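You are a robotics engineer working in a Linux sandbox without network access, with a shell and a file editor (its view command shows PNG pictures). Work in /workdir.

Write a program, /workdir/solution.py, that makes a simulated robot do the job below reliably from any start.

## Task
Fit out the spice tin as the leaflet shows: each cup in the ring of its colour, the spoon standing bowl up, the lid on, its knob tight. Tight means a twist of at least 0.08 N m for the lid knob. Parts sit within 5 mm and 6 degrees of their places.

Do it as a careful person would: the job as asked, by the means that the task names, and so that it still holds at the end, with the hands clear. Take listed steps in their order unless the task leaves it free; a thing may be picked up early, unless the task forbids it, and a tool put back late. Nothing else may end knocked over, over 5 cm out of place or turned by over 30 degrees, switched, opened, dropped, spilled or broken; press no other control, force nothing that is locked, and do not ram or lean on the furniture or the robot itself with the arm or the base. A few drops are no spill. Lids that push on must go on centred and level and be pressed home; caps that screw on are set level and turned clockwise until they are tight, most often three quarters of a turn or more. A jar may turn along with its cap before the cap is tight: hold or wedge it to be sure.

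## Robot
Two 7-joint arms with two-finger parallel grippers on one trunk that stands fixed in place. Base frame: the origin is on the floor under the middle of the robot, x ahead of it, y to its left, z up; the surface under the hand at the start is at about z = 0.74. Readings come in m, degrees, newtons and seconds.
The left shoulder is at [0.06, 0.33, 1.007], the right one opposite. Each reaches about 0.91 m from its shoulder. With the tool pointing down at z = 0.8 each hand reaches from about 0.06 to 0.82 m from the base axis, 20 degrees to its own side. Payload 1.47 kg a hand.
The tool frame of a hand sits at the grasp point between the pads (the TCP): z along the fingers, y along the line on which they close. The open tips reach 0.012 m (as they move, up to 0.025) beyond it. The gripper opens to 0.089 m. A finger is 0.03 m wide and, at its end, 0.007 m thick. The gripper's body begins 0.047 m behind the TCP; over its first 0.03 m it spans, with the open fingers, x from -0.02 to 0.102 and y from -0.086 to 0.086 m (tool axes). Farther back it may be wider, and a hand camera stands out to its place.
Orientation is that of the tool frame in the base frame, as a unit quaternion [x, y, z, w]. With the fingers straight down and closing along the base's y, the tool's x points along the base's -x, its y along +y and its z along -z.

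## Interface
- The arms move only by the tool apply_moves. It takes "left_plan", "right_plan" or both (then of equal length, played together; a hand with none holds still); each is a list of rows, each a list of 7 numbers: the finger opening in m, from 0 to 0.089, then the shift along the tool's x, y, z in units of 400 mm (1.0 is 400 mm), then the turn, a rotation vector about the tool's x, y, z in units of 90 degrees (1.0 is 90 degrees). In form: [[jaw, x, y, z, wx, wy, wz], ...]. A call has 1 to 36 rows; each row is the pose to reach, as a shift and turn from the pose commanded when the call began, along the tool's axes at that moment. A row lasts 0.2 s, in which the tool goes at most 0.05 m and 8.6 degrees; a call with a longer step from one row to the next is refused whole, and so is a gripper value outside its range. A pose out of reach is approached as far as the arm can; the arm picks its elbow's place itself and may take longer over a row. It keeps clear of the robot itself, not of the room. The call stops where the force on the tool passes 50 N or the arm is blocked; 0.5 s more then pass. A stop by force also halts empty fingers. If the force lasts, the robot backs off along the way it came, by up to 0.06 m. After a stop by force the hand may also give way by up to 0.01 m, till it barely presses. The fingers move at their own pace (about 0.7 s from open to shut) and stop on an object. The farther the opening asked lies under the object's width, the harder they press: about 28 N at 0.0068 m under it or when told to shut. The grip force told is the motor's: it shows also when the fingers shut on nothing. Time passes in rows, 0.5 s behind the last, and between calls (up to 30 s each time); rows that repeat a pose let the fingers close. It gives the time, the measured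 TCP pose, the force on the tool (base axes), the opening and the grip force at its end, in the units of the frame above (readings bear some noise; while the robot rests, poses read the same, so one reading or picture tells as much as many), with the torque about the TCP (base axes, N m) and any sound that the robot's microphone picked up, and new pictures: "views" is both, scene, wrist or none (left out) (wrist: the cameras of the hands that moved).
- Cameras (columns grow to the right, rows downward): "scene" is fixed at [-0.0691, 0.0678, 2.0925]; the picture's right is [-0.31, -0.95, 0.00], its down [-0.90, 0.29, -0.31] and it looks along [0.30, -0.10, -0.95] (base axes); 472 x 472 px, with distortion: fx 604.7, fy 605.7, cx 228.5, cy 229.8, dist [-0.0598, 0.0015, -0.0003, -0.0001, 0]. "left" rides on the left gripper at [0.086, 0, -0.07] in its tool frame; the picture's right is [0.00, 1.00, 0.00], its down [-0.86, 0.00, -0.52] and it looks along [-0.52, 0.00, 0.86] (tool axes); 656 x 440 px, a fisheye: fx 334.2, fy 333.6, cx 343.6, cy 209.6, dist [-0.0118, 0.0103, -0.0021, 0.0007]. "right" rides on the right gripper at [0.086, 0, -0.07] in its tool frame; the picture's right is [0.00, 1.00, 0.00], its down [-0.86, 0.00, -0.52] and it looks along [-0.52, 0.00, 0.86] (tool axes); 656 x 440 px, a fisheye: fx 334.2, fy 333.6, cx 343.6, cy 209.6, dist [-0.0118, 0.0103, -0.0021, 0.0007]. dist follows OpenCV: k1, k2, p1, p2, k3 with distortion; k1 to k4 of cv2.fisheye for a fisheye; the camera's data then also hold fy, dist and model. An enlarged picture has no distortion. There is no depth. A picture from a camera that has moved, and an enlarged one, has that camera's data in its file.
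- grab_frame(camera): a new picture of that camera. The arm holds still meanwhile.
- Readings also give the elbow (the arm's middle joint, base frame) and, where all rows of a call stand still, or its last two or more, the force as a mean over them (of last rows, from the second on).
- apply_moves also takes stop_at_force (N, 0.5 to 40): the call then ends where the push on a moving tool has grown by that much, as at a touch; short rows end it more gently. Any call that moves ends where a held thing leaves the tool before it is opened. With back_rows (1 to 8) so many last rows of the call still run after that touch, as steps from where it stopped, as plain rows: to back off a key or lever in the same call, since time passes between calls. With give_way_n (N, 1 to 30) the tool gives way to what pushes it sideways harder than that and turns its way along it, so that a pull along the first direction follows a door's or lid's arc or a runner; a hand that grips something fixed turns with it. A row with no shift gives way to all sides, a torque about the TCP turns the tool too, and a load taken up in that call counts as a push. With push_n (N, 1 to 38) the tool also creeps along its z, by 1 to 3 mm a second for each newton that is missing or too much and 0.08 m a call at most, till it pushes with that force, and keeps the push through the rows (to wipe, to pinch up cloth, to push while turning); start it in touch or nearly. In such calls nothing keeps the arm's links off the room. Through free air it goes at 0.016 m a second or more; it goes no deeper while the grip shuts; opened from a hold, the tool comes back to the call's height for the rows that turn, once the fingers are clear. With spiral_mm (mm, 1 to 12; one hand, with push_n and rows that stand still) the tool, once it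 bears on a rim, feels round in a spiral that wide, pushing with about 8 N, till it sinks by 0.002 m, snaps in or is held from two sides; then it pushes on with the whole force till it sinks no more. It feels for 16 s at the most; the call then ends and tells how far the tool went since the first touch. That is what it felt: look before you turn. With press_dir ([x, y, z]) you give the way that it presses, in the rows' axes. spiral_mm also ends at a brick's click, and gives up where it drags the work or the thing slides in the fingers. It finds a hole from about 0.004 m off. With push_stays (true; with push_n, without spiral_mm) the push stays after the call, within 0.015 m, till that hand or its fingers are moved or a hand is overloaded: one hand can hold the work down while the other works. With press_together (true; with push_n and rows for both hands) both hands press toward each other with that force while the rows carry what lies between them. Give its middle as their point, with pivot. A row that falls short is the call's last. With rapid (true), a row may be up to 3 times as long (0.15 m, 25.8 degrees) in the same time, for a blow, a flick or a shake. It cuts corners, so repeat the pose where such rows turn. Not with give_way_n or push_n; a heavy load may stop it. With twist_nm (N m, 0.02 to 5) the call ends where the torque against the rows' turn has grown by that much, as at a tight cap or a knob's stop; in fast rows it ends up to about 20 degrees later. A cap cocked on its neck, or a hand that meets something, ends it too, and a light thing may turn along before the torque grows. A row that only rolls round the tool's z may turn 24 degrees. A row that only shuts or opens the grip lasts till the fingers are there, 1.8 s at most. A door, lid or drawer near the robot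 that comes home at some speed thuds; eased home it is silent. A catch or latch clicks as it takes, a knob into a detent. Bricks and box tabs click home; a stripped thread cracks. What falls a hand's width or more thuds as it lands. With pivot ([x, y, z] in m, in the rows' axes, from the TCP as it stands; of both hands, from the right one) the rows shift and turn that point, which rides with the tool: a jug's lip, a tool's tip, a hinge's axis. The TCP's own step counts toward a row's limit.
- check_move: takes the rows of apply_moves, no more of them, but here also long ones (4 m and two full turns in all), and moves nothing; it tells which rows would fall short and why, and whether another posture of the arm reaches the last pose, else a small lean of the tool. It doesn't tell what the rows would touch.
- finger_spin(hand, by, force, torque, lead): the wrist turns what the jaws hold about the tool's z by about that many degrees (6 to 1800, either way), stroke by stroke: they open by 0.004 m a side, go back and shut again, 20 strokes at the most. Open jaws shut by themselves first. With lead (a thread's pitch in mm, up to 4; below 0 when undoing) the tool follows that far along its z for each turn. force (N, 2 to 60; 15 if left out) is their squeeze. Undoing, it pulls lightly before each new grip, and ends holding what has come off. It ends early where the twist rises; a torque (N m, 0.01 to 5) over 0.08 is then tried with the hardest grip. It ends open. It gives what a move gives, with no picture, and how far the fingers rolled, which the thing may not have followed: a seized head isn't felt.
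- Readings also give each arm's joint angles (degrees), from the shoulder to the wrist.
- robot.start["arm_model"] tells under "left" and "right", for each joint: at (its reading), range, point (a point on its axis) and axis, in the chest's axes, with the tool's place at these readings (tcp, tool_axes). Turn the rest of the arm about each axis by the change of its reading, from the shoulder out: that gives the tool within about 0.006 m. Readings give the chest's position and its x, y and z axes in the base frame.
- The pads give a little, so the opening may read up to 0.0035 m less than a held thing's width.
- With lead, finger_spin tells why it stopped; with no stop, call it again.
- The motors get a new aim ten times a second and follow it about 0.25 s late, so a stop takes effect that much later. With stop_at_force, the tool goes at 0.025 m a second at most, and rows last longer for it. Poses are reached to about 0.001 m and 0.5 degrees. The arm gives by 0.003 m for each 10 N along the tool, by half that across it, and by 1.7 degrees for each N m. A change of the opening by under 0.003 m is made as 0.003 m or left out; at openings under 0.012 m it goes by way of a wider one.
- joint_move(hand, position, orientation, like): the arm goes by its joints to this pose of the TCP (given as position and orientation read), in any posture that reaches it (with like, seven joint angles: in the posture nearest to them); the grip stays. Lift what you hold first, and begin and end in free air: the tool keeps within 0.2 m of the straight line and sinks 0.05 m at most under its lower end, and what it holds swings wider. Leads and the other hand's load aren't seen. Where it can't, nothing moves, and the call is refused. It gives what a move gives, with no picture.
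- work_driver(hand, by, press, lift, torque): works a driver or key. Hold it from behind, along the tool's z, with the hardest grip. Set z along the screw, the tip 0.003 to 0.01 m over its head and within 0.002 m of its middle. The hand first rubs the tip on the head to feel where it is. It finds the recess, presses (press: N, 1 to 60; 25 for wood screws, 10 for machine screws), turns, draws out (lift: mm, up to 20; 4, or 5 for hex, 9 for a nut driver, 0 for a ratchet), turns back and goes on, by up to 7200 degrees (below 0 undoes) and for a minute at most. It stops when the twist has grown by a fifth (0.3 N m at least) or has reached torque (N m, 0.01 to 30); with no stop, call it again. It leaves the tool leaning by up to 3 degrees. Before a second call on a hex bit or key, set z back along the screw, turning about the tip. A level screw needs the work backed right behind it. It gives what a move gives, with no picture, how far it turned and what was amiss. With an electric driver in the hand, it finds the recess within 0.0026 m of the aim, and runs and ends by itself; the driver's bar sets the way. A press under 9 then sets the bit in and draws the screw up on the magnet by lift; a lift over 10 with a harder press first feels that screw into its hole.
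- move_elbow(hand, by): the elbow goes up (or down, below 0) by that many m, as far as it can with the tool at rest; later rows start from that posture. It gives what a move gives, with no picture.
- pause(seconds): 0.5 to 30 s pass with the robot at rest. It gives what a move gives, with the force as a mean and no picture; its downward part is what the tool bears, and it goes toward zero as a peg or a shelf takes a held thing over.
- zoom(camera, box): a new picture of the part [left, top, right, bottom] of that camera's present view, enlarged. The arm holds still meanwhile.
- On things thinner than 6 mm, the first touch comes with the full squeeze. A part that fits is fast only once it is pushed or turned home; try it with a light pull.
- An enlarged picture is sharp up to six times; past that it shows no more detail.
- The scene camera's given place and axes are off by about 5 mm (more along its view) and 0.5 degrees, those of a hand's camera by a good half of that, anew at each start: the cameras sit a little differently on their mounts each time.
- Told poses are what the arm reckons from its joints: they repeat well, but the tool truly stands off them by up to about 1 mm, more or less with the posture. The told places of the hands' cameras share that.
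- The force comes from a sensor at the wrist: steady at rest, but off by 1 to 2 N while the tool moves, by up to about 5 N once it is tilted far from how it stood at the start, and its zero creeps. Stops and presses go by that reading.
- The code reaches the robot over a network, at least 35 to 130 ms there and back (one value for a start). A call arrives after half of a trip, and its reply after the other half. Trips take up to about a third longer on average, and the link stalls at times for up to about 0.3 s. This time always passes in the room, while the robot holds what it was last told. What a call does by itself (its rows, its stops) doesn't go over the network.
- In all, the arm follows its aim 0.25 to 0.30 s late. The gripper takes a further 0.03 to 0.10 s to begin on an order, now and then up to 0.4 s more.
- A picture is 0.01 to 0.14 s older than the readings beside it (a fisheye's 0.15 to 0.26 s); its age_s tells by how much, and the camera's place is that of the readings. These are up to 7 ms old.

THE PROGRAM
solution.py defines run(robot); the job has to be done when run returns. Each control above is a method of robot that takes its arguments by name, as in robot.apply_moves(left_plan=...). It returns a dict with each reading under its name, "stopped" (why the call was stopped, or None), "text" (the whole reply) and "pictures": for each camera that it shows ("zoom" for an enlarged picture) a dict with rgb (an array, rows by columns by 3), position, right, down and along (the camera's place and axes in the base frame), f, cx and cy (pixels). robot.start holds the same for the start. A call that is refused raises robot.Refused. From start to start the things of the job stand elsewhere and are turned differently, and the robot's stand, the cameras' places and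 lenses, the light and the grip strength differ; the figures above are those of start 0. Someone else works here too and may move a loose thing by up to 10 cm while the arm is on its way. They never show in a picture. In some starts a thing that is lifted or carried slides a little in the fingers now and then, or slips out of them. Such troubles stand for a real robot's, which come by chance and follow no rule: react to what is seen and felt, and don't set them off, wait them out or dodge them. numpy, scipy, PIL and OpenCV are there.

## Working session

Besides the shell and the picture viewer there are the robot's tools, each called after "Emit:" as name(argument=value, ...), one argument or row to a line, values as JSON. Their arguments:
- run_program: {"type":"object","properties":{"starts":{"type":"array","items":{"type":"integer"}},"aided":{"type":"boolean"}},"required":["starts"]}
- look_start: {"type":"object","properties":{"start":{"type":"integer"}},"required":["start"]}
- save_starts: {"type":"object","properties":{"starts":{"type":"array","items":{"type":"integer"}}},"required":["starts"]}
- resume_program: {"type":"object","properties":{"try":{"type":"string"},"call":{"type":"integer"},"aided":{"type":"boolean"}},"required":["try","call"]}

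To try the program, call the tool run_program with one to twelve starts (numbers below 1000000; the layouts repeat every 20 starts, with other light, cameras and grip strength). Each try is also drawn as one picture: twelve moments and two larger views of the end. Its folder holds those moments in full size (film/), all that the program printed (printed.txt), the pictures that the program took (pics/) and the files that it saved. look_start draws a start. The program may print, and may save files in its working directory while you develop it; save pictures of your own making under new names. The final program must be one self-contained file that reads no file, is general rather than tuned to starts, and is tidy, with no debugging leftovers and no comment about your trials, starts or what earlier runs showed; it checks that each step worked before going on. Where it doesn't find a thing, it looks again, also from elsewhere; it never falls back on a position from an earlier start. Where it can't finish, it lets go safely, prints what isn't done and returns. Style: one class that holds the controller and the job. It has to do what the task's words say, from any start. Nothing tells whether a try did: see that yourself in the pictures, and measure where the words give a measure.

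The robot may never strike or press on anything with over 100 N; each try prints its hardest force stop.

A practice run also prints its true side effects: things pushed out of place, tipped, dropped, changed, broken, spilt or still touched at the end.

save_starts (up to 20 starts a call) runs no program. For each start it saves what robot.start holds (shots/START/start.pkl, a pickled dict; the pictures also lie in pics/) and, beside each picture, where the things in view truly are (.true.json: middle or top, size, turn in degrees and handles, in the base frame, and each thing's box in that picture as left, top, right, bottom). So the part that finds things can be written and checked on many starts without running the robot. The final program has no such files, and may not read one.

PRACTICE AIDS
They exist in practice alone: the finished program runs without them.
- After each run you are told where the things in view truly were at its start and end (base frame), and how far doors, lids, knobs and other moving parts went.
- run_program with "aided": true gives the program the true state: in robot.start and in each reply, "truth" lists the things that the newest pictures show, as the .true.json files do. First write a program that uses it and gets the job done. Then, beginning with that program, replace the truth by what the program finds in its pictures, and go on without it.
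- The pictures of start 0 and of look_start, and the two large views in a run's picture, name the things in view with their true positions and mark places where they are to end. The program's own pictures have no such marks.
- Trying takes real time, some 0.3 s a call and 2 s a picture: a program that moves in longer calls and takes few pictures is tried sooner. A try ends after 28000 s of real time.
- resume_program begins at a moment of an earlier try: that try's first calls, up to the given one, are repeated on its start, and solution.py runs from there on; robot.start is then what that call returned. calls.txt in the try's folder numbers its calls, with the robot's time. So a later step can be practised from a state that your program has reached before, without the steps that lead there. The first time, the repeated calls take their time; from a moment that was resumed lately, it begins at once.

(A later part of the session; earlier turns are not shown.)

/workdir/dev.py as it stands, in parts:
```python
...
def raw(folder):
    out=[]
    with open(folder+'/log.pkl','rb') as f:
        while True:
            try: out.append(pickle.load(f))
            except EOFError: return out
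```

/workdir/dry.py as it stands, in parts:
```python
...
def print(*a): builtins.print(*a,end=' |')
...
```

Emit:
run_program(
  starts=[224,225,226,227,228,229,230,231,232,233,234,235],
  aided=true,
)

```text
start 224: the program ran to its end; ended at 599 s after 411 calls; force stops 0; side effects: none; picture: runs/020_start224/film.png
truly, at the start (base frame, m): cup frame middle [0.456, 0.23, 0.757], turned -90.0 degrees; turmeric cup middle [0.257, -0.191, 0.771], turned -124.0 degrees; chilli cup middle [0.294, 0.078, 0.771], turned -90.0 degrees; cardamom cup middle [0.256, -0.293, 0.771], turned -146.0 degrees; salt cup middle [0.242, 0.327, 0.769], turned -56.0 degrees; peppercorn cup middle [0.294, -0.01, 0.771], turned -90.0 degrees; masala cup middle [0.273, 0.163, 0.771], turned 57.0 degrees; clove cup middle [0.294, -0.098, 0.771], turned -90.0 degrees; spice spoon middle [0.361, -0.135, 0.777], turned -90.0 degrees; spice tin lid middle [0.456, -0.255, 0.763], turned -90.0 degrees; lid knob middle [0.361, 0.118, 0.763], turned -90.0 degrees; spice tin middle [0.456, -0.01, 0.78], turned -90.0 degrees; spice board middle [0.406, -0.01, 0.751], turned -90.0 degrees; spice tin leaflet middle [0.755, -0.029, 0.873], turned -87.0 degrees; yellow napkin middle [0.576, 0.515, 0.756], its own corners [[0.616, 0.55, 0.741], [0.66, 0.447, 0.75], [0.582, 0.386, 0.741], [0.443, 0.623, 0.741]], 34% lying open
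truly, at the end (base frame, m): cup frame middle [0.456, -0.009, 0.76], turned -90.0 degrees; turmeric cup middle [0.456, -0.01, 0.774], turned -155.0 degrees; chilli cup middle [0.508, -0.04, 0.774], turned -60.0 degrees; cardamom cup middle [0.508, 0.02, 0.774], turned -146.0 degrees; salt cup middle [0.456, 0.05, 0.774], turned -174.0 degrees; peppercorn cup middle [0.403, 0.021, 0.774], turned -89.0 degrees; masala cup middle [0.405, -0.041, 0.774], turned 103.0 degrees; clove cup middle [0.457, -0.069, 0.774], turned -105.0 degrees; spice spoon middle [0.361, -0.135, 0.777], turned -90.0 degrees; spice tin lid middle [0.456, -0.255, 0.763], turned -90.0 degrees; lid knob middle [0.361, 0.118, 0.763], turned -90.0 degrees; yellow napkin middle [0.576, 0.515, 0.756], its own corners [[0.616, 0.55, 0.741], [0.66, 0.447, 0.75], [0.582, 0.386, 0.741], [0.443, 0.623, 0.741]], 34% lying open
155 set down white [0.33  0.225 0.749]
319 Step 'spoon': it doesn't stay in its place.
323 elbow moved
325 elbow moved
326 elbow moved
326 Step 'spoon': the left arm fell short.
328 elbow moved
387 Step 'spoon': it doesn't stay in its place.
391 elbow moved
393 elbow moved
395 elbow moved
448 elbow moved
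450 elbow moved
451 elbow moved
451 Step 'spoon': the left arm fell short.
455 elbow moved
457 elbow moved
458 elbow moved
458 Step 'spoon': the left arm fell short.
460 elbow moved
462 elbow moved
464 elbow moved
522 Step 'spoon': it doesn't stay in its place.
526 elbow moved
528 elbow moved
530 elbow moved
530 Step 'spoon': the left arm fell short.
531 elbow moved
585 elbow moved
587 elbow moved
594 Step 'spoon': it doesn't stay in its place.
599 Not done: spoon, lid, knob

start 225: the program ran to its end; ended at 505 s after 310 calls; force stops 0; side effects: none; picture: runs/020_start225/film.png
truly, at the start (base frame, m): cup frame middle [0.456, 0.08, 0.757], turned -90.0 degrees; turmeric cup middle [0.277, -0.41, 0.771], turned 151.0 degrees; chilli cup middle [0.241, -0.042, 0.769], turned 22.0 degrees; cardamom cup middle [0.313, -0.508, 0.771], turned -103.0 degrees; salt cup middle [0.303, 0.189, 0.771], turned -28.0 degrees; peppercorn cup middle [0.294, -0.16, 0.771], turned -90.0 degrees; masala cup middle [0.292, 0.072, 0.771], turned 71.0 degrees; clove cup middle [0.272, -0.321, 0.771], turned -63.0 degrees; spice spoon middle [0.361, -0.285, 0.777], turned -90.0 degrees; spice tin lid middle [0.456, -0.405, 0.763], turned -90.0 degrees; lid knob middle [0.317, -0.021, 0.763], turned 0.0 degrees; spice tin middle [0.456, -0.16, 0.78], turned -90.0 degrees; spice board middle [0.406, -0.16, 0.751], turned -90.0 degrees; spice tin leaflet middle [0.693, -0.181, 0.873], turned -85.0 degrees; yellow napkin middle [0.576, 0.365, 0.756], its own corners [[0.616, 0.4, 0.741], [0.66, 0.297, 0.75], [0.582, 0.236, 0.741], [0.443, 0.473, 0.741]], 34% lying open
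truly, at the end (base frame, m): cup frame middle [0.458, -0.158, 0.76], turned -90.0 degrees; turmeric cup middle [0.457, -0.159, 0.774], turned 151.0 degrees; chilli cup middle [0.509, -0.189, 0.774], turned 76.0 degrees; cardamom cup middle [0.511, -0.128, 0.774], turned -103.0 degrees; salt cup middle [0.457, -0.098, 0.774], turned -28.0 degrees; peppercorn cup middle [0.406, -0.128, 0.774], turned -90.0 degrees; masala cup middle [0.405, -0.189, 0.774], turned 72.0 degrees; clove cup middle [0.457, -0.217, 0.774], turned -63.0 degrees; spice spoon middle [0.42, -0.224, 0.78], turned -90.0 degrees; spice tin lid middle [0.458, -0.16, 0.813], turned -88.0 degrees; lid knob middle [0.458, -0.16, 0.829], turned -154.0 degrees; yellow napkin middle [0.576, 0.365, 0.756], its own corners [[0.616, 0.4, 0.741], [0.66, 0.297, 0.75], [0.582, 0.236, 0.741], [0.443, 0.473, 0.741]], 34% lying open
58 Step 'frame': frame is not where it should be.
505 The spice tin is fitted out.

start 226: the program ran to its end; ended at 467 s after 289 calls; force stops 0; side effects: none; picture: runs/020_start226/film.png
truly, at the start (base frame, m): cup frame middle [0.456, 0.23, 0.757], turned -90.0 degrees; turmeric cup middle [0.294, -0.186, 0.771], turned -90.0 degrees; chilli cup middle [0.294, 0.078, 0.771], turned -90.0 degrees; cardamom cup middle [0.314, -0.298, 0.771], turned 88.0 degrees; salt cup middle [0.306, 0.241, 0.771], turned 77.0 degrees; peppercorn cup middle [0.282, -0.019, 0.771], turned -123.0 degrees; masala cup middle [0.294, 0.166, 0.771], turned -90.0 degrees; clove cup middle [0.294, -0.098, 0.771], turned -90.0 degrees; spice spoon middle [0.361, -0.135, 0.777], turned -90.0 degrees; spice tin lid middle [0.456, -0.255, 0.763], turned -90.0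 degrees; lid knob middle [0.286, 0.311, 0.763], turned -18.0 degrees; spice tin middle [0.456, -0.01, 0.78], turned -90.0 degrees; spice board middle [0.406, -0.01, 0.751], turned -90.0 degrees; yellow napkin middle [0.576, 0.515, 0.756], its own corners [[0.616, 0.55, 0.741], [0.66, 0.447, 0.75], [0.582, 0.386, 0.741], [0.443, 0.623, 0.741]], 34% lying open; spice tin leaflet middle [0.719, -0.056, 0.873], turned -89.0 degrees
truly, at the end (base frame, m): cup frame middle [0.456, -0.009, 0.76], turned -90.0 degrees; turmeric cup middle [0.456, -0.01, 0.774], turned -90.0 degrees; chilli cup middle [0.508, -0.04, 0.774], turned -91.0 degrees; cardamom cup middle [0.508, 0.021, 0.774], turned 89.0 degrees; salt cup middle [0.456, 0.05, 0.774], turned 76.0 degrees; peppercorn cup middle [0.403, 0.021, 0.774], turned -108.0 degrees; masala cup middle [0.405, -0.04, 0.774], turned -105.0 degrees; clove cup middle [0.457, -0.068, 0.774], turned -105.0 degrees; spice spoon middle [0.418, -0.075, 0.78], turned -90.0 degrees; spice tin lid middle [0.458, -0.011, 0.813], turned -87.0 degrees; lid knob middle [0.458, -0.011, 0.829], turned 155.0 degrees; yellow napkin middle [0.576, 0.515, 0.756], its own corners [[0.616, 0.55, 0.741], [0.66, 0.447, 0.75], [0.582, 0.386, 0.741], [0.443, 0.623, 0.741]], 34% lying open
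467 The spice tin is fitted out.

start 227: the program ran to its end; ended at 522 s after 317 calls; force stops 0; side effects: none; picture: runs/020_start227/film.png
truly, at the start (base frame, m): cup frame middle [0.578, 0.157, 0.757], turned 87.0 degrees; turmeric cup middle [0.414, -0.329, 0.771], turned 122.0 degrees; chilli cup middle [0.444, -0.022, 0.771], turned -90.0 degrees; cardamom cup middle [0.439, -0.443, 0.771], turned 105.0 degrees; salt cup middle [0.417, 0.191, 0.771], turned 140.0 degrees; peppercorn cup middle [0.409, -0.112, 0.771], turned 162.0 degrees; masala cup middle [0.425, 0.071, 0.771], turned -11.0 degrees; clove cup middle [0.406, -0.208, 0.771], turned -149.0 degrees; spice spoon middle [0.511, -0.235, 0.777], turned -90.0 degrees; spice tin lid middle [0.606, -0.355, 0.763], turned -90.0 degrees; lid knob middle [0.511, 0.018, 0.763], turned -90.0 degrees; spice tin middle [0.606, -0.11, 0.78], turned -90.0 degrees; spice board middle [0.556, -0.11, 0.751], turned -90.0 degrees; spice tin leaflet middle [0.896, -0.192, 0.873], turned -90.0 degrees
truly, at the end (base frame, m): cup frame middle [0.607, -0.108, 0.76], turned -90.0 degrees; turmeric cup middle [0.607, -0.108, 0.774], turned 122.0 degrees; chilli cup middle [0.658, -0.138, 0.774], turned -83.0 degrees; cardamom cup middle [0.66, -0.078, 0.774], turned 105.0 degrees; salt cup middle [0.607, -0.048, 0.774], turned 140.0 degrees; peppercorn cup middle [0.555, -0.077, 0.774], turned 164.0 degrees; masala cup middle [0.555, -0.138, 0.774], turned -11.0 degrees; clove cup middle [0.607, -0.167, 0.774], turned -149.0 degrees; spice spoon middle [0.569, -0.174, 0.78], turned -90.0 degrees; spice tin lid middle [0.608, -0.109, 0.813], turned -90.0 degrees; lid knob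 middle [0.608, -0.109, 0.829], turned 97.0 degrees
176 Step 'red': red is not where it should be.
522 The spice tin is fitted out.

start 228: the program ran to its end; ended at 800 s after 462 calls; force stops 0; side effects: none; picture: runs/020_start228/film.png
truly, at the start (base frame, m): cup frame middle [0.506, 0.23, 0.757], turned -90.0 degrees; turmeric cup middle [0.314, -0.19, 0.771], turned 178.0 degrees; chilli cup middle [0.344, 0.078, 0.771], turned -90.0 degrees; cardamom cup middle [0.365, -0.257, 0.771], turned -178.0 degrees; salt cup middle [0.357, 0.279, 0.771], turned 35.0 degrees; peppercorn cup middle [0.344, -0.01, 0.771], turned -90.0 degrees; masala cup middle [0.313, 0.157, 0.771], turned 107.0 degrees; clove cup middle [0.325, -0.109, 0.771], turned 126.0 degrees; spice spoon middle [0.411, -0.135, 0.777], turned -90.0 degrees; spice tin lid middle [0.506, -0.255, 0.763], turned -90.0 degrees; lid knob middle [0.411, 0.118, 0.763], turned -90.0 degrees; spice tin middle [0.506, -0.01, 0.78], turned -90.0 degrees; spice board middle [0.456, -0.01, 0.751], turned -90.0 degrees; spice tin leaflet middle [0.761, 0.116, 0.873], turned -97.0 degrees
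truly, at the end (base frame, m): cup frame middle [0.509, -0.009, 0.76], turned -90.0 degrees; turmeric cup middle [0.508, -0.01, 0.774], turned 173.0 degrees; chilli cup middle [0.56, -0.039, 0.774], turned -64.0 degrees; cardamom cup middle [0.561, 0.021, 0.774], turned -178.0 degrees; salt cup middle [0.509, 0.05, 0.774], turned 39.0 degrees; peppercorn cup middle [0.457, 0.02, 0.774], turned -102.0 degrees; masala cup middle [0.456, -0.039, 0.774], turned 152.0 degrees; clove cup middle [0.508, -0.069, 0.774], turned 125.0 degrees; spice spoon middle [0.47, -0.075, 0.78], turned -90.0 degrees; spice tin lid middle [0.507, -0.011, 0.813], turned -87.0 degrees; lid knob middle [0.507, -0.011, 0.829], turned 56.0 degrees; yellow napkin middle [0.626, 0.515, 0.756], its own corners [[0.667, 0.55, 0.741], [0.71, 0.447, 0.75], [0.633, 0.386, 0.741], [0.494, 0.622, 0.741]], 34% lying open
182 Step 'red': the right arm was stopped: stopped in row 2 (right hand): the held thing left the tool; 
292 Step 'black': the right arm was stopped: stopped in row 4 (right hand): the held thing left the tool
355 Step 'black': the right arm was stopped: stopped in row 5 (right hand): the held thing left the tool
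505 Step 'lid': it has slipped out of the fingers.
573 Step 'lid': the right arm was stopped: stopped in row 2 (right hand): the held thing left the tool; 
800 The spice tin is fitted out.

start 229: the program ran to its end; ended at 626 s after 386 calls; force stops 0; side effects: none; picture: runs/020_start229/film.png
truly, at the start (base frame, m): cup frame middle [0.506, 0.23, 0.757], turned -90.0 degrees; turmeric cup middle [0.344, -0.186, 0.771], turned -90.0 degrees; chilli cup middle [0.338, 0.063, 0.771], turned 93.0 degrees; cardamom cup middle [0.329, -0.309, 0.771], turned -180.0 degrees; salt cup middle [0.374, 0.264, 0.771], turned 73.0 degrees; peppercorn cup middle [0.347, -0.024, 0.771], turned -102.0 degrees; masala cup middle [0.291, 0.231, 0.769], turned 7.0 degrees; clove cup middle [0.344, -0.098, 0.771], turned -90.0 degrees; spice spoon middle [0.411, -0.135, 0.777], turned -90.0 degrees; spice tin lid middle [0.506, -0.255, 0.763], turned -90.0 degrees; lid knob middle [0.411, 0.118, 0.763], turned -90.0 degrees; spice tin middle [0.506, -0.01, 0.78], turned -90.0 degrees; spice board middle [0.456, -0.01, 0.751], turned -90.0 degrees; spice tin leaflet middle [0.758, 0.036, 0.873], turned -99.0 degrees; yellow napkin middle [0.626, 0.515, 0.756], its own corners [[0.667, 0.55, 0.741], [0.71, 0.447, 0.75], [0.633, 0.386, 0.741], [0.494, 0.622, 0.741]], 34% lying open
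truly, at the end (base frame, m): cup frame middle [0.505, -0.009, 0.76], turned -89.0 degrees; turmeric cup middle [0.505, -0.009, 0.774], turned -89.0 degrees; chilli cup middle [0.557, -0.039, 0.774], turned 108.0 degrees; cardamom cup middle [0.558, 0.022, 0.774], turned 162.0 degrees; salt cup middle [0.504, 0.051, 0.774], turned 74.0 degrees; peppercorn cup middle [0.452, 0.021, 0.774], turned -103.0 degrees; masala cup middle [0.453, -0.04, 0.774], turned -51.0 degrees; clove cup middle [0.505, -0.069, 0.774], turned -105.0 degrees; spice spoon middle [0.468, -0.075, 0.78], turned -90.0 degrees; spice tin lid middle [0.507, -0.011, 0.813], turned -87.0 degrees; lid knob middle [0.507, -0.011, 0.829], turned 58.0 degrees; yellow napkin middle [0.626, 0.515, 0.756], its own corners [[0.667, 0.55, 0.741], [0.71, 0.447, 0.75], [0.633, 0.386, 0.741], [0.494, 0.622, 0.741]], 34% lying open
245 Step 'green': green is not where it should be.
302 Step 'green': the right arm was stopped: stopped in row 4 (right hand): the held thing left the tool
360 Step 'green': the right arm was stopped: stopped in row 2 (right hand): the held thing left the tool
626 The spice tin is fitted out.

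start 230: the program ran to its end; ended at 584 s after 361 calls; force stops 0; side effects: none; picture: runs/020_start230/film.png
truly, at the start (base frame, m): cup frame middle [0.555, 0.154, 0.757], turned 92.0 degrees; turmeric cup middle [0.37, -0.297, 0.771], turned -91.0 degrees; chilli cup middle [0.365, -0.026, 0.771], turned -92.0 degrees; cardamom cup middle [0.385, -0.394, 0.771], turned 31.0 degrees; salt cup middle [0.393, 0.168, 0.771], turned 31.0 degrees; peppercorn cup middle [0.394, -0.11, 0.771], turned -90.0 degrees; masala cup middle [0.357, 0.059, 0.771], turned -15.0 degrees; clove cup middle [0.394, -0.198, 0.771], turned -90.0 degrees; spice spoon middle [0.461, -0.235, 0.777], turned -90.0 degrees; spice tin lid middle [0.556, -0.355, 0.763], turned -90.0 degrees; lid knob middle [0.461, 0.018, 0.763], turned -90.0 degrees; spice tin middle [0.556, -0.11, 0.78], turned -90.0 degrees; spice board middle [0.506, -0.11, 0.751], turned -90.0 degrees
truly, at the end (base frame, m): cup frame middle [0.558, -0.108, 0.76], turned -90.0 degrees; turmeric cup middle [0.558, -0.109, 0.774], turned -90.0 degrees; chilli cup middle [0.611, -0.139, 0.774], turned -93.0 degrees; cardamom cup middle [0.61, -0.077, 0.774], turned 32.0 degrees; salt cup middle [0.558, -0.048, 0.774], turned 31.0 degrees; peppercorn cup middle [0.506, -0.078, 0.774], turned -90.0 degrees; masala cup middle [0.506, -0.139, 0.774], turned -45.0 degrees; clove cup middle [0.558, -0.167, 0.774], turned -105.0 degrees; spice spoon middle [0.52, -0.174, 0.78], turned -90.0 degrees; spice tin lid middle [0.558, -0.109, 0.813], turned -88.0 degrees; lid knob middle [0.558, -0.109, 0.829], turned 105.0 degrees
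75 Step 'frame': tin is not where it should be.
75 set down frame [0.556 0.154 0.75 ]
247 Step 'red': the right arm was stopped: stopped in row 4 (right hand): the held thing left the tool; 
584 The spice tin is fitted out.

start 231: the program ran to its end; ended at 455 s after 286 calls; force stops 0; side effects: none; picture: runs/020_start231/film.png
truly, at the start (base frame, m): cup frame middle [0.556, 0.18, 0.757], turned -90.0 degrees; turmeric cup middle [0.394, -0.236, 0.771], turned -90.0 degrees; chilli cup middle [0.352, 0.074, 0.771], turned -104.0 degrees; cardamom cup middle [0.411, -0.338, 0.771], turned 116.0 degrees; salt cup middle [0.393, 0.275, 0.771], turned -15.0 degrees; peppercorn cup middle [0.364, -0.048, 0.771], turned -60.0 degrees; masala cup middle [0.432, 0.183, 0.771], turned 96.0 degrees; clove cup middle [0.362, -0.155, 0.771], turned 46.0 degrees; spice spoon middle [0.461, -0.185, 0.777], turned -90.0 degrees; spice tin lid middle [0.556, -0.305, 0.763], turned -90.0 degrees; lid knob middle [0.461, 0.068, 0.763], turned -90.0 degrees; spice tin middle [0.556, -0.06, 0.78], turned -90.0 degrees; spice board middle [0.506, -0.06, 0.751], turned -90.0 degrees; spice tin leaflet middle [0.847, -0.116, 0.873], turned -81.0 degrees; yellow napkin middle [0.676, 0.465, 0.756], its own corners [[0.716, 0.5, 0.741], [0.76, 0.397, 0.75], [0.682, 0.336, 0.741], [0.543, 0.573, 0.741]], 34% lying open
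truly, at the end (base frame, m): cup frame middle [0.558, -0.06, 0.76], turned -91.0 degrees; turmeric cup middle [0.557, -0.061, 0.774], turned -89.0 degrees; chilli cup middle [0.609, -0.091, 0.774], turned -105.0 degrees; cardamom cup middle [0.61, -0.031, 0.774], turned 115.0 degrees; salt cup middle [0.557, -0.001, 0.774], turned -16.0 degrees; peppercorn cup middle [0.507, -0.031, 0.774], turned -61.0 degrees; masala cup middle [0.505, -0.09, 0.774], turned 96.0 degrees; clove cup middle [0.557, -0.12, 0.774], turned 45.0 degrees; spice spoon middle [0.518, -0.126, 0.78], turned -90.0 degrees; spice tin lid middle [0.558, -0.059, 0.813], turned -88.0 degrees; lid knob middle [0.558, -0.059, 0.829], turned 106.0 degrees
455 The spice tin is fitted out.

start 232: the program ran to its end; ended at 497 s after 294 calls; force stops 0; side effects: none; picture: runs/020_start232/film.png
truly, at the start (base frame, m): cup frame middle [0.606, 0.23, 0.757], turned -90.0 degrees; turmeric cup middle [0.39, -0.213, 0.769], turned -68.0 degrees; chilli cup middle [0.428, 0.101, 0.771], turned -6.0 degrees; cardamom cup middle [0.42, -0.322, 0.771], turned -38.0 degrees; salt cup middle [0.43, 0.331, 0.771], turned 162.0 degrees; peppercorn cup middle [0.452, 0.018, 0.771], turned 27.0 degrees; masala cup middle [0.444, 0.166, 0.771], turned -90.0 degrees; clove cup middle [0.444, -0.098, 0.771], turned -90.0 degrees; spice spoon middle [0.511, -0.135, 0.777], turned -90.0 degrees; spice tin lid middle [0.606, -0.255, 0.763], turned -90.0 degrees; lid knob middle [0.511, 0.118, 0.763], turned -90.0 degrees; spice board middle [0.556, -0.01, 0.751], turned -90.0 degrees; spice tin middle [0.606, -0.01, 0.78], turned -90.0 degrees
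truly, at the end (base frame, m): cup frame middle [0.608, -0.011, 0.76], turned -90.0 degrees; turmeric cup middle [0.607, -0.011, 0.774], turned -68.0 degrees; chilli cup middle [0.659, -0.04, 0.774], turned -6.0 degrees; cardamom cup middle [0.661, 0.019, 0.774], turned -38.0 degrees; salt cup middle [0.607, 0.049, 0.774], turned 163.0 degrees; peppercorn cup middle [0.556, 0.019, 0.774], turned 27.0 degrees; masala cup middle [0.555, -0.041, 0.774], turned -120.0 degrees; clove cup middle [0.607, -0.07, 0.774], turned -106.0 degrees; spice spoon middle [0.569, -0.076, 0.78], turned -90.0 degrees; spice tin lid middle [0.607, -0.011, 0.813], turned -88.0 degrees; lid knob middle [0.607, -0.011, 0.829], turned 60.0 degrees
497 The spice tin is fitted out.

start 233: the program ran to its end; ended at 474 s after 285 calls; force stops 0; side effects: none; picture: runs/020_start233/film.png
truly, at the start (base frame, m): cup frame middle [0.556, 0.28, 0.757], turned -90.0 degrees; turmeric cup middle [0.394, -0.136, 0.771], turned -90.0 degrees; chilli cup middle [0.394, 0.128, 0.771], turned -90.0 degrees; cardamom cup middle [0.373, -0.219, 0.771], turned 147.0 degrees; salt cup middle [0.373, 0.33, 0.771], turned -18.0 degrees; peppercorn cup middle [0.394, 0.04, 0.771], turned -90.0 degrees; masala cup middle [0.382, 0.242, 0.771], turned -156.0 degrees; clove cup middle [0.394, -0.048, 0.771], turned -90.0 degrees; spice spoon middle [0.461, -0.085, 0.777], turned -90.0 degrees; spice tin lid middle [0.552, -0.234, 0.763], turned -94.0 degrees; lid knob middle [0.461, 0.168, 0.763], turned -90.0 degrees; spice tin middle [0.556, 0.04, 0.78], turned -90.0 degrees; spice board middle [0.506, 0.04, 0.751], turned -90.0 degrees; spice tin leaflet middle [0.827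, 0.02, 0.873], turned -76.0 degrees
truly, at the end (base frame, m): cup frame middle [0.557, 0.038, 0.76], turned -90.0 degrees; turmeric cup middle [0.556, 0.038, 0.774], turned -90.0 degrees; chilli cup middle [0.608, 0.009, 0.774], turned -60.0 degrees; cardamom cup middle [0.608, 0.067, 0.774], turned 146.0 degrees; salt cup middle [0.557, 0.098, 0.774], turned -17.0 degrees; peppercorn cup middle [0.505, 0.067, 0.774], turned -89.0 degrees; masala cup middle [0.504, 0.008, 0.774], turned -156.0 degrees; clove cup middle [0.556, -0.021, 0.774], turned -105.0 degrees; spice spoon middle [0.518, -0.028, 0.78], turned -90.0 degrees; spice tin lid middle [0.558, 0.039, 0.813], turned -90.0 degrees; lid knob middle [0.558, 0.039, 0.829], turned 63.0 degrees
474 The spice tin is fitted out.

start 234: the program ran to its end; ended at 641 s after 381 calls; force stops 0; side effects: none; picture: runs/020_start234/film.png
truly, at the start (base frame, m): cup frame middle [0.556, 0.18, 0.757], turned -90.0 degrees; turmeric cup middle [0.383, -0.402, 0.771], turned -102.0 degrees; chilli cup middle [0.361, 0.198, 0.771], turned -83.0 degrees; cardamom cup middle [0.394, -0.324, 0.771], turned -90.0 degrees; salt cup middle [0.39, 0.281, 0.771], turned -149.0 degrees; peppercorn cup middle [0.394, -0.06, 0.771], turned -90.0 degrees; masala cup middle [0.363, 0.125, 0.771], turned 24.0 degrees; clove cup middle [0.379, -0.221, 0.771], turned 86.0 degrees; spice spoon middle [0.461, -0.185, 0.777], turned -90.0 degrees; spice tin lid middle [0.556, -0.305, 0.763], turned -90.0 degrees; lid knob middle [0.461, 0.068, 0.763], turned -90.0 degrees; spice tin middle [0.556, -0.06, 0.78], turned -90.0 degrees; spice board middle [0.506, -0.06, 0.751], turned -90.0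 degrees
truly, at the end (base frame, m): cup frame middle [0.557, -0.059, 0.76], turned -90.0 degrees; turmeric cup middle [0.557, -0.059, 0.774], turned -103.0 degrees; chilli cup middle [0.609, -0.089, 0.774], turned -82.0 degrees; cardamom cup middle [0.609, -0.028, 0.774], turned -90.0 degrees; salt cup middle [0.556, 0.001, 0.774], turned -118.0 degrees; peppercorn cup middle [0.506, -0.029, 0.774], turned -90.0 degrees; masala cup middle [0.505, -0.089, 0.774], turned 15.0 degrees; clove cup middle [0.558, -0.119, 0.774], turned 126.0 degrees; spice spoon middle [0.52, -0.126, 0.78], turned -90.0 degrees; spice tin lid middle [0.559, -0.06, 0.813], turned -89.0 degrees; lid knob middle [0.559, -0.06, 0.829], turned 111.0 degrees
124 Step 'orange': the right arm was stopped: stopped in row 4 (right hand): the held thing left the too
206 Step 'white': white is not where it should be.
321 Step 'brown': the right arm was stopped: stopped in row 6 (right hand): the held thing left the tool
641 The spice tin is fitted out.

start 235: the program ran to its end; ended at 491 s after 310 calls; force stops 0; side effects: none; picture: runs/020_start235/film.png
truly, at the start (base frame, m): cup frame middle [0.506, 0.13, 0.757], turned -90.0 degrees; turmeric cup middle [0.344, -0.286, 0.771], turned -90.0 degrees; chilli cup middle [0.327, -0.033, 0.771], turned 52.0 degrees; cardamom cup middle [0.29, -0.379, 0.768], turned 25.0 degrees; salt cup middle [0.306, 0.208, 0.771], turned 171.0 degrees; peppercorn cup middle [0.344, -0.11, 0.771], turned -90.0 degrees; masala cup middle [0.292, 0.068, 0.769], turned 102.0 degrees; clove cup middle [0.326, -0.192, 0.771], turned 42.0 degrees; spice spoon middle [0.411, -0.235, 0.777], turned -90.0 degrees; spice tin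 lid middle [0.506, -0.355, 0.763], turned -90.0 degrees; lid knob middle [0.375, 0.08, 0.763], turned 110.0 degrees; spice tin middle [0.506, -0.11, 0.78], turned -90.0 degrees; spice board middle [0.456, -0.11, 0.751], turned -90.0 degrees; yellow napkin middle [0.626, 0.415, 0.756], its own corners [[0.666, 0.45, 0.741], [0.71, 0.347, 0.75], [0.632, 0.286, 0.741], [0.493, 0.523, 0.741]], 34% lying open
truly, at the end (base frame, m): cup frame middle [0.506, -0.11, 0.76], turned -91.0 degrees; turmeric cup middle [0.506, -0.11, 0.774], turned -90.0 degrees; chilli cup middle [0.557, -0.141, 0.774], turned 67.0 degrees; cardamom cup middle [0.559, -0.08, 0.774], turned -67.0 degrees; salt cup middle [0.507, -0.05, 0.774], turned 171.0 degrees; peppercorn cup middle [0.455, -0.079, 0.774], turned -91.0 degrees; masala cup middle [0.454, -0.14, 0.774], turned 103.0 degrees; clove cup middle [0.506, -0.17, 0.774], turned 41.0 degrees; spice spoon middle [0.467, -0.175, 0.78], turned -90.0 degrees; spice tin lid middle [0.508, -0.11, 0.813], turned -89.0 degrees; lid knob middle [0.508, -0.11, 0.829], turned -70.0 degrees; yellow napkin middle [0.626, 0.415, 0.756], its own corners [[0.666, 0.45, 0.741], [0.71, 0.347, 0.75], [0.632, 0.286, 0.741], [0.493, 0.523, 0.741]], 34% lying open
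254 set down green [ 0.33  -0.215  0.749]
491 The spice tin is fitted out.
```

```bash
cd /workdir && python3 t13.py runs/020_start22[89] runs/020_start23[04]; grep -n -B4 "tin is not" runs/020_start230/dbg.txt | cut -c1-150; grep -h "fit tin" runs/020_*/dbg.txt | awk '{print $NF}' | tr '\n' ' '; echo; python3 - <<'EOF'
from dev import *
log=raw('runs/020_start224'); last=None
for i,(n,k,o) in enumerate(log):
    if isinstance(o,dict) and n in('apply_moves','move_elbow') and ('left_plan' in k or n=='move_elbow') and o['clock']<345:
        j=np.array(o['left_joint angles'])
        if last is None or abs(j[0]-last[0])>12 or o['clock']>296: print(i,o['clock'],n[:5],o['left_position'],j,o['left_elbow'], o['text'][:0]); last=j
print(log[0][2]['arm_model']['left'])
EOF
```

```text
228 cup/l 76.4 26N SLID[-1. -1.  4.] t0 @33; turmeric/r 50.2 24N; masala/r 50.2 25N; salt/l 49.8 24N; chilli/r 50.2 24N LOST; chilli/r 50.2 24N; clove/r 49.8 23N; peppercorn/r 50.2 24N LOST; peppercorn/r 50.2 24N LOST; peppercorn/l 48.6 22N; cardamom/r 50.2 24N; spoon/r 4.2 24N; lid/r 5.7 25N; lid/r 5.7 25N SLID[ 1. -1. 80.] t0 @345; lid/r 5.7 26N; knob/l 30.8 26N
229 cup/l 76.4 27N; turmeric/r 50.1 26N; masala/l 49.6 25N; salt/l 48.4 23N; chilli/r 48.7 23N; clove/r 48.4 27N; peppercorn/r 48.7 23N; cardamom/r 49.6 25N LOST; cardamom/r 49.6 24N LOST; cardamom/r 48.7 24N; spoon/r 3.9 26N; lid/r 5.6 27N; knob/l 30.8 27N
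230 cup/l 76.4 28N SLID[-0.  2.  3.] t1 @33; cup/l 76.4 28N; turmeric/r 50.0 25N; masala/r 48.4 28N; salt/r 50.0 26N; chilli/r 50.0 25N LOST; chilli/r 50.0 26N; clove/r 48.4 28N; peppercorn/r 50.0 27N; cardamom/r 50.0 26N; spoon/r 4.0 25N; lid/r 5.2 27N; knob/r 31.6 28N
234 cup/l 76.5 21N; turmeric/r 48.8 17N; masala/r 49.3 18N LOST; masala/r 48.8 18N; salt/l 50.0 19N; chilli/r 49.5 19N; clove/r 50.0 20N LOST; clove/r 49.5 19N; peppercorn/r 50.0 19N; cardamom/r 50.0 19N; spoon/r 4.0 19N; lid/r 5.3 20N; knob/r 32.0 21N
4-60    fit frame [0.5558 0.1543 0.7503] tilt 0.4 s 0.82/0.90
5-63    fit frame [0.5558 0.1542 0.7503] tilt 0.5 s 0.78/0.73
6-75    hand [ 0.5 -0.1  2.9] frame [ 0.5557 -0.1098  0.8256] tilt 0.1 s 0.68/0.67
7-75    fit tin [ 0.5562 -0.1106  0.749 ] tilt 0.0 s 0.21/0.77
8:75 Step 'frame': tin is not where it should be.
0.54/0.83 0.54/0.80 0.68/0.84 0.56/0.72 0.79/0.84 0.43/0.76 0.70/0.85 0.45/0.68 0.74/0.86 0.73/0.86 0.72/0.87 0.58/0.83 0.58/0.86 0.21/0.77 0.25/0.74 0.60/0.84 0.53/0.74 0.72/0.85 0.46/0.79 0.75/0.85 0.50/0.78 0.71/0.86 0.44/0.78 0.72/0.84 0.40/0.75 0.49/0.83 
1 0.9 apply [0.4339, 0.3105, 1.0402] [  51.4  -27.6  -39.2  124.6  -17.4   78.  -160.8] [0.024, 0.4291, 1.2861] 
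4 10.1 apply [0.4607, 0.2998, 1.0398] [ 35.6 -16.9 -27.3 120.2  -7.8  75.3 -78.5] [0.0409, 0.3729, 1.3008] 
8 15.8 apply [0.3301, -0.0595, 1.0403] [ 54.7  -1.    0.6 106.   -0.1  75.  -34.8] [0.087, 0.2908, 1.3009] 
12 21.3 apply [0.3307, 0.2999, 1.0398] [ 41.7 -46.5 -24.2 139.2 -17.4  84.9 -64.2] [-0.0601, 0.4649, 1.244] 
14 24.1 apply [0.2992, 0.5203, 1.0395] [ 23.8 -51.3 -41.5 133.2 -30.9  90.3 -66.5] [-0.1131, 0.4439, 1.2207] 
36 72.1 apply [0.4557, -0.0106, 0.8504] [ 38.5  17.7   2.3 114.6  -0.8  47.3 101.1] [0.168, 0.2421, 1.27] 
55 100.9 apply [0.4566, -0.0128, 0.8827] [   9.    18.4   34.4  111.7  -12.4   53.5 -100.7] [0.187, 0.2799, 1.271] 
74 127.8 apply [0.3997, -0.0435, 0.8815] [ -4.2  21.2  56.3 115.4 -21.8  54.7  93.2] [0.1959, 0.2958, 1.27] 
98 148.5 apply [0.2367, 0.325, 0.8272] [ 35.2 -76.  -48.9 181.1 -50.8  74.8  36.6] [-0.143, 0.522, 1.111] 
104 155.3 apply [0.2371, 0.3268, 0.8799] [ 54.2 -92.8 -47.3 172.6 -49.4  97.7  49. ] [-0.0809, 0.591, 1.0279] 
106 160.7 apply [0.3257, 0.2187, 0.8794] [111.7 -69.1 -62.2 154.  -68.2 100.2 -31.6] [0.2011, 0.5589, 1.134] 
114 173.2 apply [0.3291, 0.2308, 0.8587] [ 96.2 -80.4 -68.6 154.9 -66.5  90.4 -17.4] [0.14, 0.6089, 1.075] 
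123 184.5 apply [0.4563, 0.0554, 0.88] [141.8 -67.1 -84.  116.7 -67.   84.5 -11.7] [0.3031, 0.4552, 1.1261] 
131 198.0 apply [0.2998, 0.5205, 1.0391] [ 65.8 -88.1 -42.2 128.  -54.2 124.3 -35.7] [-0.028, 0.61, 1.0561] 
207 308.9 apply [0.4176, -0.0154, 0.8682] [153.9 -59.8 -90.8 114.1 -62.3  77.6  -5. ] [0.3111, 0.3938, 1.1539] 
210 311.6 apply [0.3622, -0.1256, 0.8593] [175.5 -67.8 -92.  102.1 -68.5  83.7   6.1] [0.3348, 0.299, 1.1159] 
212 312.9 apply [0.3606, -0.1263, 0.8446] [175.3 -70.  -92.3 103.1 -70.8  83.    6.9] [0.339, 0.3, 1.1049] 
214 314.7 apply [0.3622, -0.1251, 0.8279] [175.3 -78.  -88.9 103.5 -78.4  88.2   9.3] [0.3501, 0.301, 1.0689] 
216 316.3 apply [0.3639, -0.1254, 0.8191] [175.3 -80.5 -88.5 103.2 -80.2  88.9   9.1] [0.3519, 0.301, 1.057] 
218 317.5 apply [0.3628, -0.1249, 0.8168] [175.4 -80.3 -88.8 103.7 -80.6  88.8   9.6] [0.3522, 0.3009, 1.0579] 
220 319.0 apply [0.3635, -0.1255, 0.8149] [175.3 -80.7 -88.9 103.4 -80.4  88.5   9.2] [0.3521, 0.3008, 1.0549] 
221 320.1 apply [0.3624, -0.1247, 0.859] [175.1 -74.4 -87.2 102.2 -74.   89.    8.2] [0.3449, 0.3019, 1.0881] 
222 321.8 apply [0.3634, -0.125, 0.9624] [175.4 -53.9 -89.7  95.2 -53.8  86.8   0.3] [0.3001, 0.2969, 1.1798] 
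223 322.8 move_ [0.364, -0.1248, 0.9624] [175.3 -50.1 -92.7  95.6 -50.2  84.   -1.6] [0.2901, 0.2958, 1.193] 
224 323.7 apply [0.3652, -0.1241, 0.9824] [175.6 -46.4 -93.7  93.6 -46.3  84.3  -3.3] [0.2781, 0.294, 1.2069] 
225 324.6 move_ [0.3654, -0.1243, 0.9828] [175.7 -46.4 -93.8  93.5 -46.3  84.5  -3.4] [0.2781, 0.294, 1.2069] 
226 325.5 apply [0.3652, -0.1239, 0.9959] [175.1 -45.6 -92.7  92.8 -45.6  85.1  -3.8] [0.275, 0.2959, 1.2102] 
227 326.5 move_ [0.3654, -0.1239, 0.996] [175.1 -45.6 -92.7  92.7 -45.6  85.2  -3.8] [0.275, 0.2959, 1.2102] 
228 327.4 apply [0.3671, -0.1217, 1.0186] [175.4 -41.6 -94.1  90.3 -41.5  86.   -6.4] [0.2609, 0.2939, 1.2239] 
229 328.3 move_ [0.3667, -0.1219, 1.0186] [175.5 -41.7 -94.1  90.2 -41.5  86.1  -6.4] [0.2612, 0.2928, 1.2229] 
230 329.2 apply [0.3671, -0.1218, 1.0256] [175.2 -41.4 -93.6  89.6 -41.   86.5  -6.3] [0.2601, 0.2939, 1.2251] 
231 332.6 apply [0.4197, 0.26, 0.981] [ 99.5 -66.1 -59.9 130.1 -52.8  95.2 -32.3] [0.147, 0.5758, 1.1501] 
233 335.7 apply [0.421, -0.0005, 0.9798] [148.1 -46.8 -82.4 107.5 -46.5  83.4 -13.6] [0.265, 0.396, 1.2131] 
235 338.3 apply [0.2897, -0.0996, 0.9799] [166.1 -40.5 -84.8 108.4 -41.2  79.7   2.1] [0.2539, 0.3238, 1.2331] 
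237 341.1 apply [0.291, 0.0904, 0.9795] [122.1 -59.9 -54.8 136.9 -44.9  88.3  -2. ] [0.2232, 0.509, 1.18] 
239 343.8 apply [0.2899, 0.2601, 0.9803] [ 95.1 -84.3 -43.5 148.2 -46.  107.2 -17.4] [0.122, 0.6131, 1.074] 
{'at': [51.35, -27.35, -40.14, 127.34, -17.89, 75.0, -160.73], 'range': [[-175.0, 175.0], [-116.0, 118.0], [-175.0, 175.0], [-3.0, 181.0], [-175.0, 175.0], [-95.0, 178.0], [-175.0, 175.0]], 'point': [[0.06, 0.33, 0.0], [0.06, 0.33, 0.0], [-0.0241, 0.4351, 0.2603], [0.0246, 0.4284, 0.2787], [0.3627, 0.3352, 0.261], [0.3627, 0.3352, 0.261], [0.4344, 0.3102, 0.164]], 'axis': [[0.0, 0.0, -1.0], [0.781, 0.6246, 0.0], [0.2869, -0.3588, -0.8882], [0.2394, 0.9247, -0.2961], [-0.9115, 0.3191, 0.2596], [0.3306, 0.9438, 0.0006], [0.0006, -0.0008, 1.0]], 'slides': [False, False, False, False, False, False, False], 'tcp': [0.4343, 0.3103, 0.0142], 'tool_axes': [[-1.0, 0.0006, 0.0006], [0.0006, 1.0, 0.0008], [-0.0006, 0.0008, -1.0]]}
```

```bash
cd /workdir && python3 - <<'EOF'
from dev import *
import glob
P={'left':[],'right':[]}
for f in sorted(glob.glob('runs/020_*'))+sorted(glob.glob('runs/019_*')):
    log=raw(f); s=f[-3:]
    for h in P:
        J=np.array([o[h+'_joint angles']+o[h+'_position']+o[h+'_elbow'] for n,k,o in log if isinstance(o,dict) and h+'_joint angles' in o])
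        pk=J[(abs(abs(J[:,8])-.52)<.01)&(abs(J[:,7]-.3)<.01)]
        P[h].append(pk)
        s+=f" | {h[0]} j1 {J[:,0].min():.0f}..{J[:,0].max():.0f} j3 {J[:,2].min():.0f}..{J[:,2].max():.0f} j4 {J[:,3].max():.0f} j7 {J[:,6].min():.0f}..{J[:,6].max():.0f} elb {J[:,12].min():.2f} park j1 {pk[:,0].min():.0f}..{pk[:,0].max():.0f}"
    print(s)
for h in P:
    A=np.unique(np.vstack(P[h]).round(1),axis=0); print(h,len(A)); print(np.percentile(A,[5,25,50,75,95],axis=0))
print(log[0][2]['arm_model']['right']['axis'],log[0][2]['arm_model']['right']['at'])
EOF
```

```text
224 | l j1 -15..176 j3 -95..56 j4 181 j7 -161..101 elb 1.01 park j1 -15..80 | r j1 -19..53 j3 -39..38 j4 180 j7 -146..21 elb 1.21 park j1 -19..18
225 | l j1 2..44 j3 -35..22 j4 140 j7 -150..-35 elb 1.25 park j1 2..11 | r j1 -18..102 j3 -79..12 j4 178 j7 -147..112 elb 1.19 park j1 -18..29
226 | l j1 -63..37 j3 -40..61 j4 177 j7 -93..147 elb 1.23 park j1 -14..21 | r j1 -127..38 j3 -31..137 j4 166 j7 -138..120 elb 1.08 park j1 -127..4
227 | l j1 -29..40 j3 -34..31 j4 147 j7 -157..75 elb 1.09 park j1 -29..10 | r j1 -13..125 j3 -111..10 j4 152 j7 -152..92 elb 1.14 park j1 -13..40
228 | l j1 35..167 j3 -120..-14 j4 158 j7 -142..145 elb 0.99 park j1 35..84 | r j1 -122..28 j3 -26..146 j4 163 j7 -148..137 elb 0.98 park j1 -122..-3
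229 | l j1 33..171 j3 -123..-9 j4 181 j7 -152..174 elb 0.97 park j1 33..92 | r j1 -26..47 j3 -43..52 j4 165 j7 -142..119 elb 1.20 park j1 -26..27
230 | l j1 -31..42 j3 -35..49 j4 154 j7 -152..82 elb 1.14 park j1 -31..12 | r j1 -23..132 j3 -98..19 j4 160 j7 -141..99 elb 1.14 park j1 -23..48
231 | l j1 43..164 j3 -112..-26 j4 150 j7 -141..82 elb 1.11 park j1 43..52 | r j1 -51..28 j3 -26..71 j4 154 j7 -147..121 elb 1.16 park j1 -46..-3
232 | l j1 11..83 j3 -53..25 j4 149 j7 -140..100 elb 1.13 park j1 11..48 | r j1 -132..30 j3 -29..135 j4 169 j7 -150..122 elb 1.08 park j1 -132..1
233 | l j1 -143..34 j3 -30..139 j4 160 j7 -128..156 elb 1.13 park j1 -143..3 | r j1 -18..39 j3 -40..30 j4 140 j7 -145..96 elb 1.18 park j1 -18..20
234 | l j1 42..166 j3 -87..-24 j4 148 j7 -136..84 elb 0.98 park j1 42..83 | r j1 -28..55 j3 -31..57 j4 157 j7 -148..102 elb 1.19 park j1 -28..4
235 | l j1 41..83 j3 -49..-23 j4 138 j7 -136..95 elb 1.15 park j1 41..44 | r j1 -15..87 j3 -63..48 j4 181 j7 -142..101 elb 1.13 park j1 -15..11
212 | l j1 -5..63 j3 -46..28 j4 149 j7 -156..101 elb 1.16 park j1 -5..38 | r j1 -43..38 j3 -30..68 j4 169 j7 -139..115 elb 1.09 park j1 -43..4
213 | l j1 -142..34 j3 -34..134 j4 160 j7 -98..158 elb 1.13 park j1 -142..10 | r j1 -17..48 j3 -44..30 j4 140 j7 -143..91 elb 1.18 park j1 -17..29
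214 | l j1 38..176 j3 -110..-24 j4 150 j7 -135..62 elb 1.08 park j1 38..61 | r j1 -28..41 j3 -34..40 j4 157 j7 -150..110 elb 1.19 park j1 -28..10
215 | l j1 31..170 j3 -95..-8 j4 139 j7 -152..101 elb 0.98 park j1 31..91 | r j1 21..170 j3 -88..-5 j4 165 j7 -139..88 elb 0.97 park j1 23..92
216 | l j1 -46..145 j3 -85..43 j4 181 j7 -124..154 elb 0.91 park j1 -28..76 | r j1 -132..36 j3 -30..148 j4 175 j7 -140..116 elb 1.09 park j1 -132..2
217 | l j1 40..176 j3 -111..-24 j4 141 j7 -134..63 elb 1.09 park j1 40..56 | r j1 -31..42 j3 -34..48 j4 154 j7 -150..113 elb 1.19 park j1 -31..10
218 | l j1 12..50 j3 -38..13 j4 155 j7 -152..109 elb 1.18 park j1 12..17 | r j1 -23..82 j3 -49..24 j4 168 j7 -140..110 elb 1.19 park j1 -23..34
219 | l j1 33..72 j3 -45..-12 j4 139 j7 -144..-34 elb 1.19 park j1 33..34 | r j1 -28..66 j3 -38..27 j4 155 j7 -146..113 elb 1.17 park j1 -28..13
220 | l j1 -55..22 j3 -22..44 j4 178 j7 -89..162 elb 1.21 park j1 -15..-9 | r j1 -146..47 j3 -35..134 j4 179 j7 -141..130 elb 1.09 park j1 -126..11
221 | l j1 8..65 j3 -44..16 j4 156 j7 -150..-34 elb 1.17 park j1 8..32 | r j1 21..167 j3 -127..-10 j4 181 j7 -147..143 elb 1.10 park j1 21..56
222 | l j1 17..161 j3 -81..8 j4 140 j7 -141..2 elb 1.00 park j1 17..81 | r j1 28..170 j3 -87..-22 j4 138 j7 -137..67 elb 0.98 park j1 28..90
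223 | l j1 25..114 j3 -70..-0 j4 139 j7 -139..-23 elb 1.10 park j1 25..56 | r j1 -22..82 j3 -47..41 j4 178 j7 -139..118 elb 1.19 park j1 -22..35
left 536
[[ -28.5  -101.2   -46.2   125.3   -59.1    79.2   -91.03    0.3     0.5     1.     -0.1     0.3     1.  ]
 [  13.1   -85.62  -45.    128.43  -53.12   87.    -71.      0.3     0.5     1.     -0.1     0.4     1.1 ]
 [  43.45  -67.2   -41.75  131.1   -42.9   103.1   -52.25    0.3     0.5     1.     -0.1     0.5     1.2 ]
 [  63.18  -45.3   -32.9   133.8   -26.9   121.62  -37.38    0.3     0.5     1.      0.      0.6     1.2 ]
 [  84.03  -34.08   -7.5   135.2    -8.5   141.83  -22.8     0.3     0.5     1.      0.1     0.6     1.3 ]]
right 367
[[-123.3   -85.8   -46.    125.6   -58.4    78.6   -97.77    0.3    -0.5     1.     -0.1    -0.6     1.  ]
 [ -26.3   -51.6   -39.95  130.7   -45.6    80.6   -85.4     0.3    -0.5     1.     -0.1    -0.6     1.1 ]
 [  -3.7   -38.9   -25.7   134.3   -23.7    85.    -74.7     0.3    -0.5     1.     -0.1    -0.4     1.2 ]
 [  23.55  -34.9    -9.3   135.1   -13.95  106.8   -48.8     0.3    -0.5     1.     -0.1    -0.3     1.3 ]
 [  63.4    97.27  143.47  135.7    -2.    139.3   -24.93    0.3    -0.5     1.      0.     -0.3     1.3 ]]
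[[0.0, 0.0, 1.0], [-0.989, 0.1477, 0.0], [-0.0736, -0.4926, 0.8671], [-0.5787, 0.7292, 0.3652], [0.7512, 0.651, -0.1095], [-0.655, 0.7556, -0.0014], [0.0013, -0.0007, -1.0]] [81.51, -29.87, -47.15, 118.09, -21.63, 83.69, -139.08]
```

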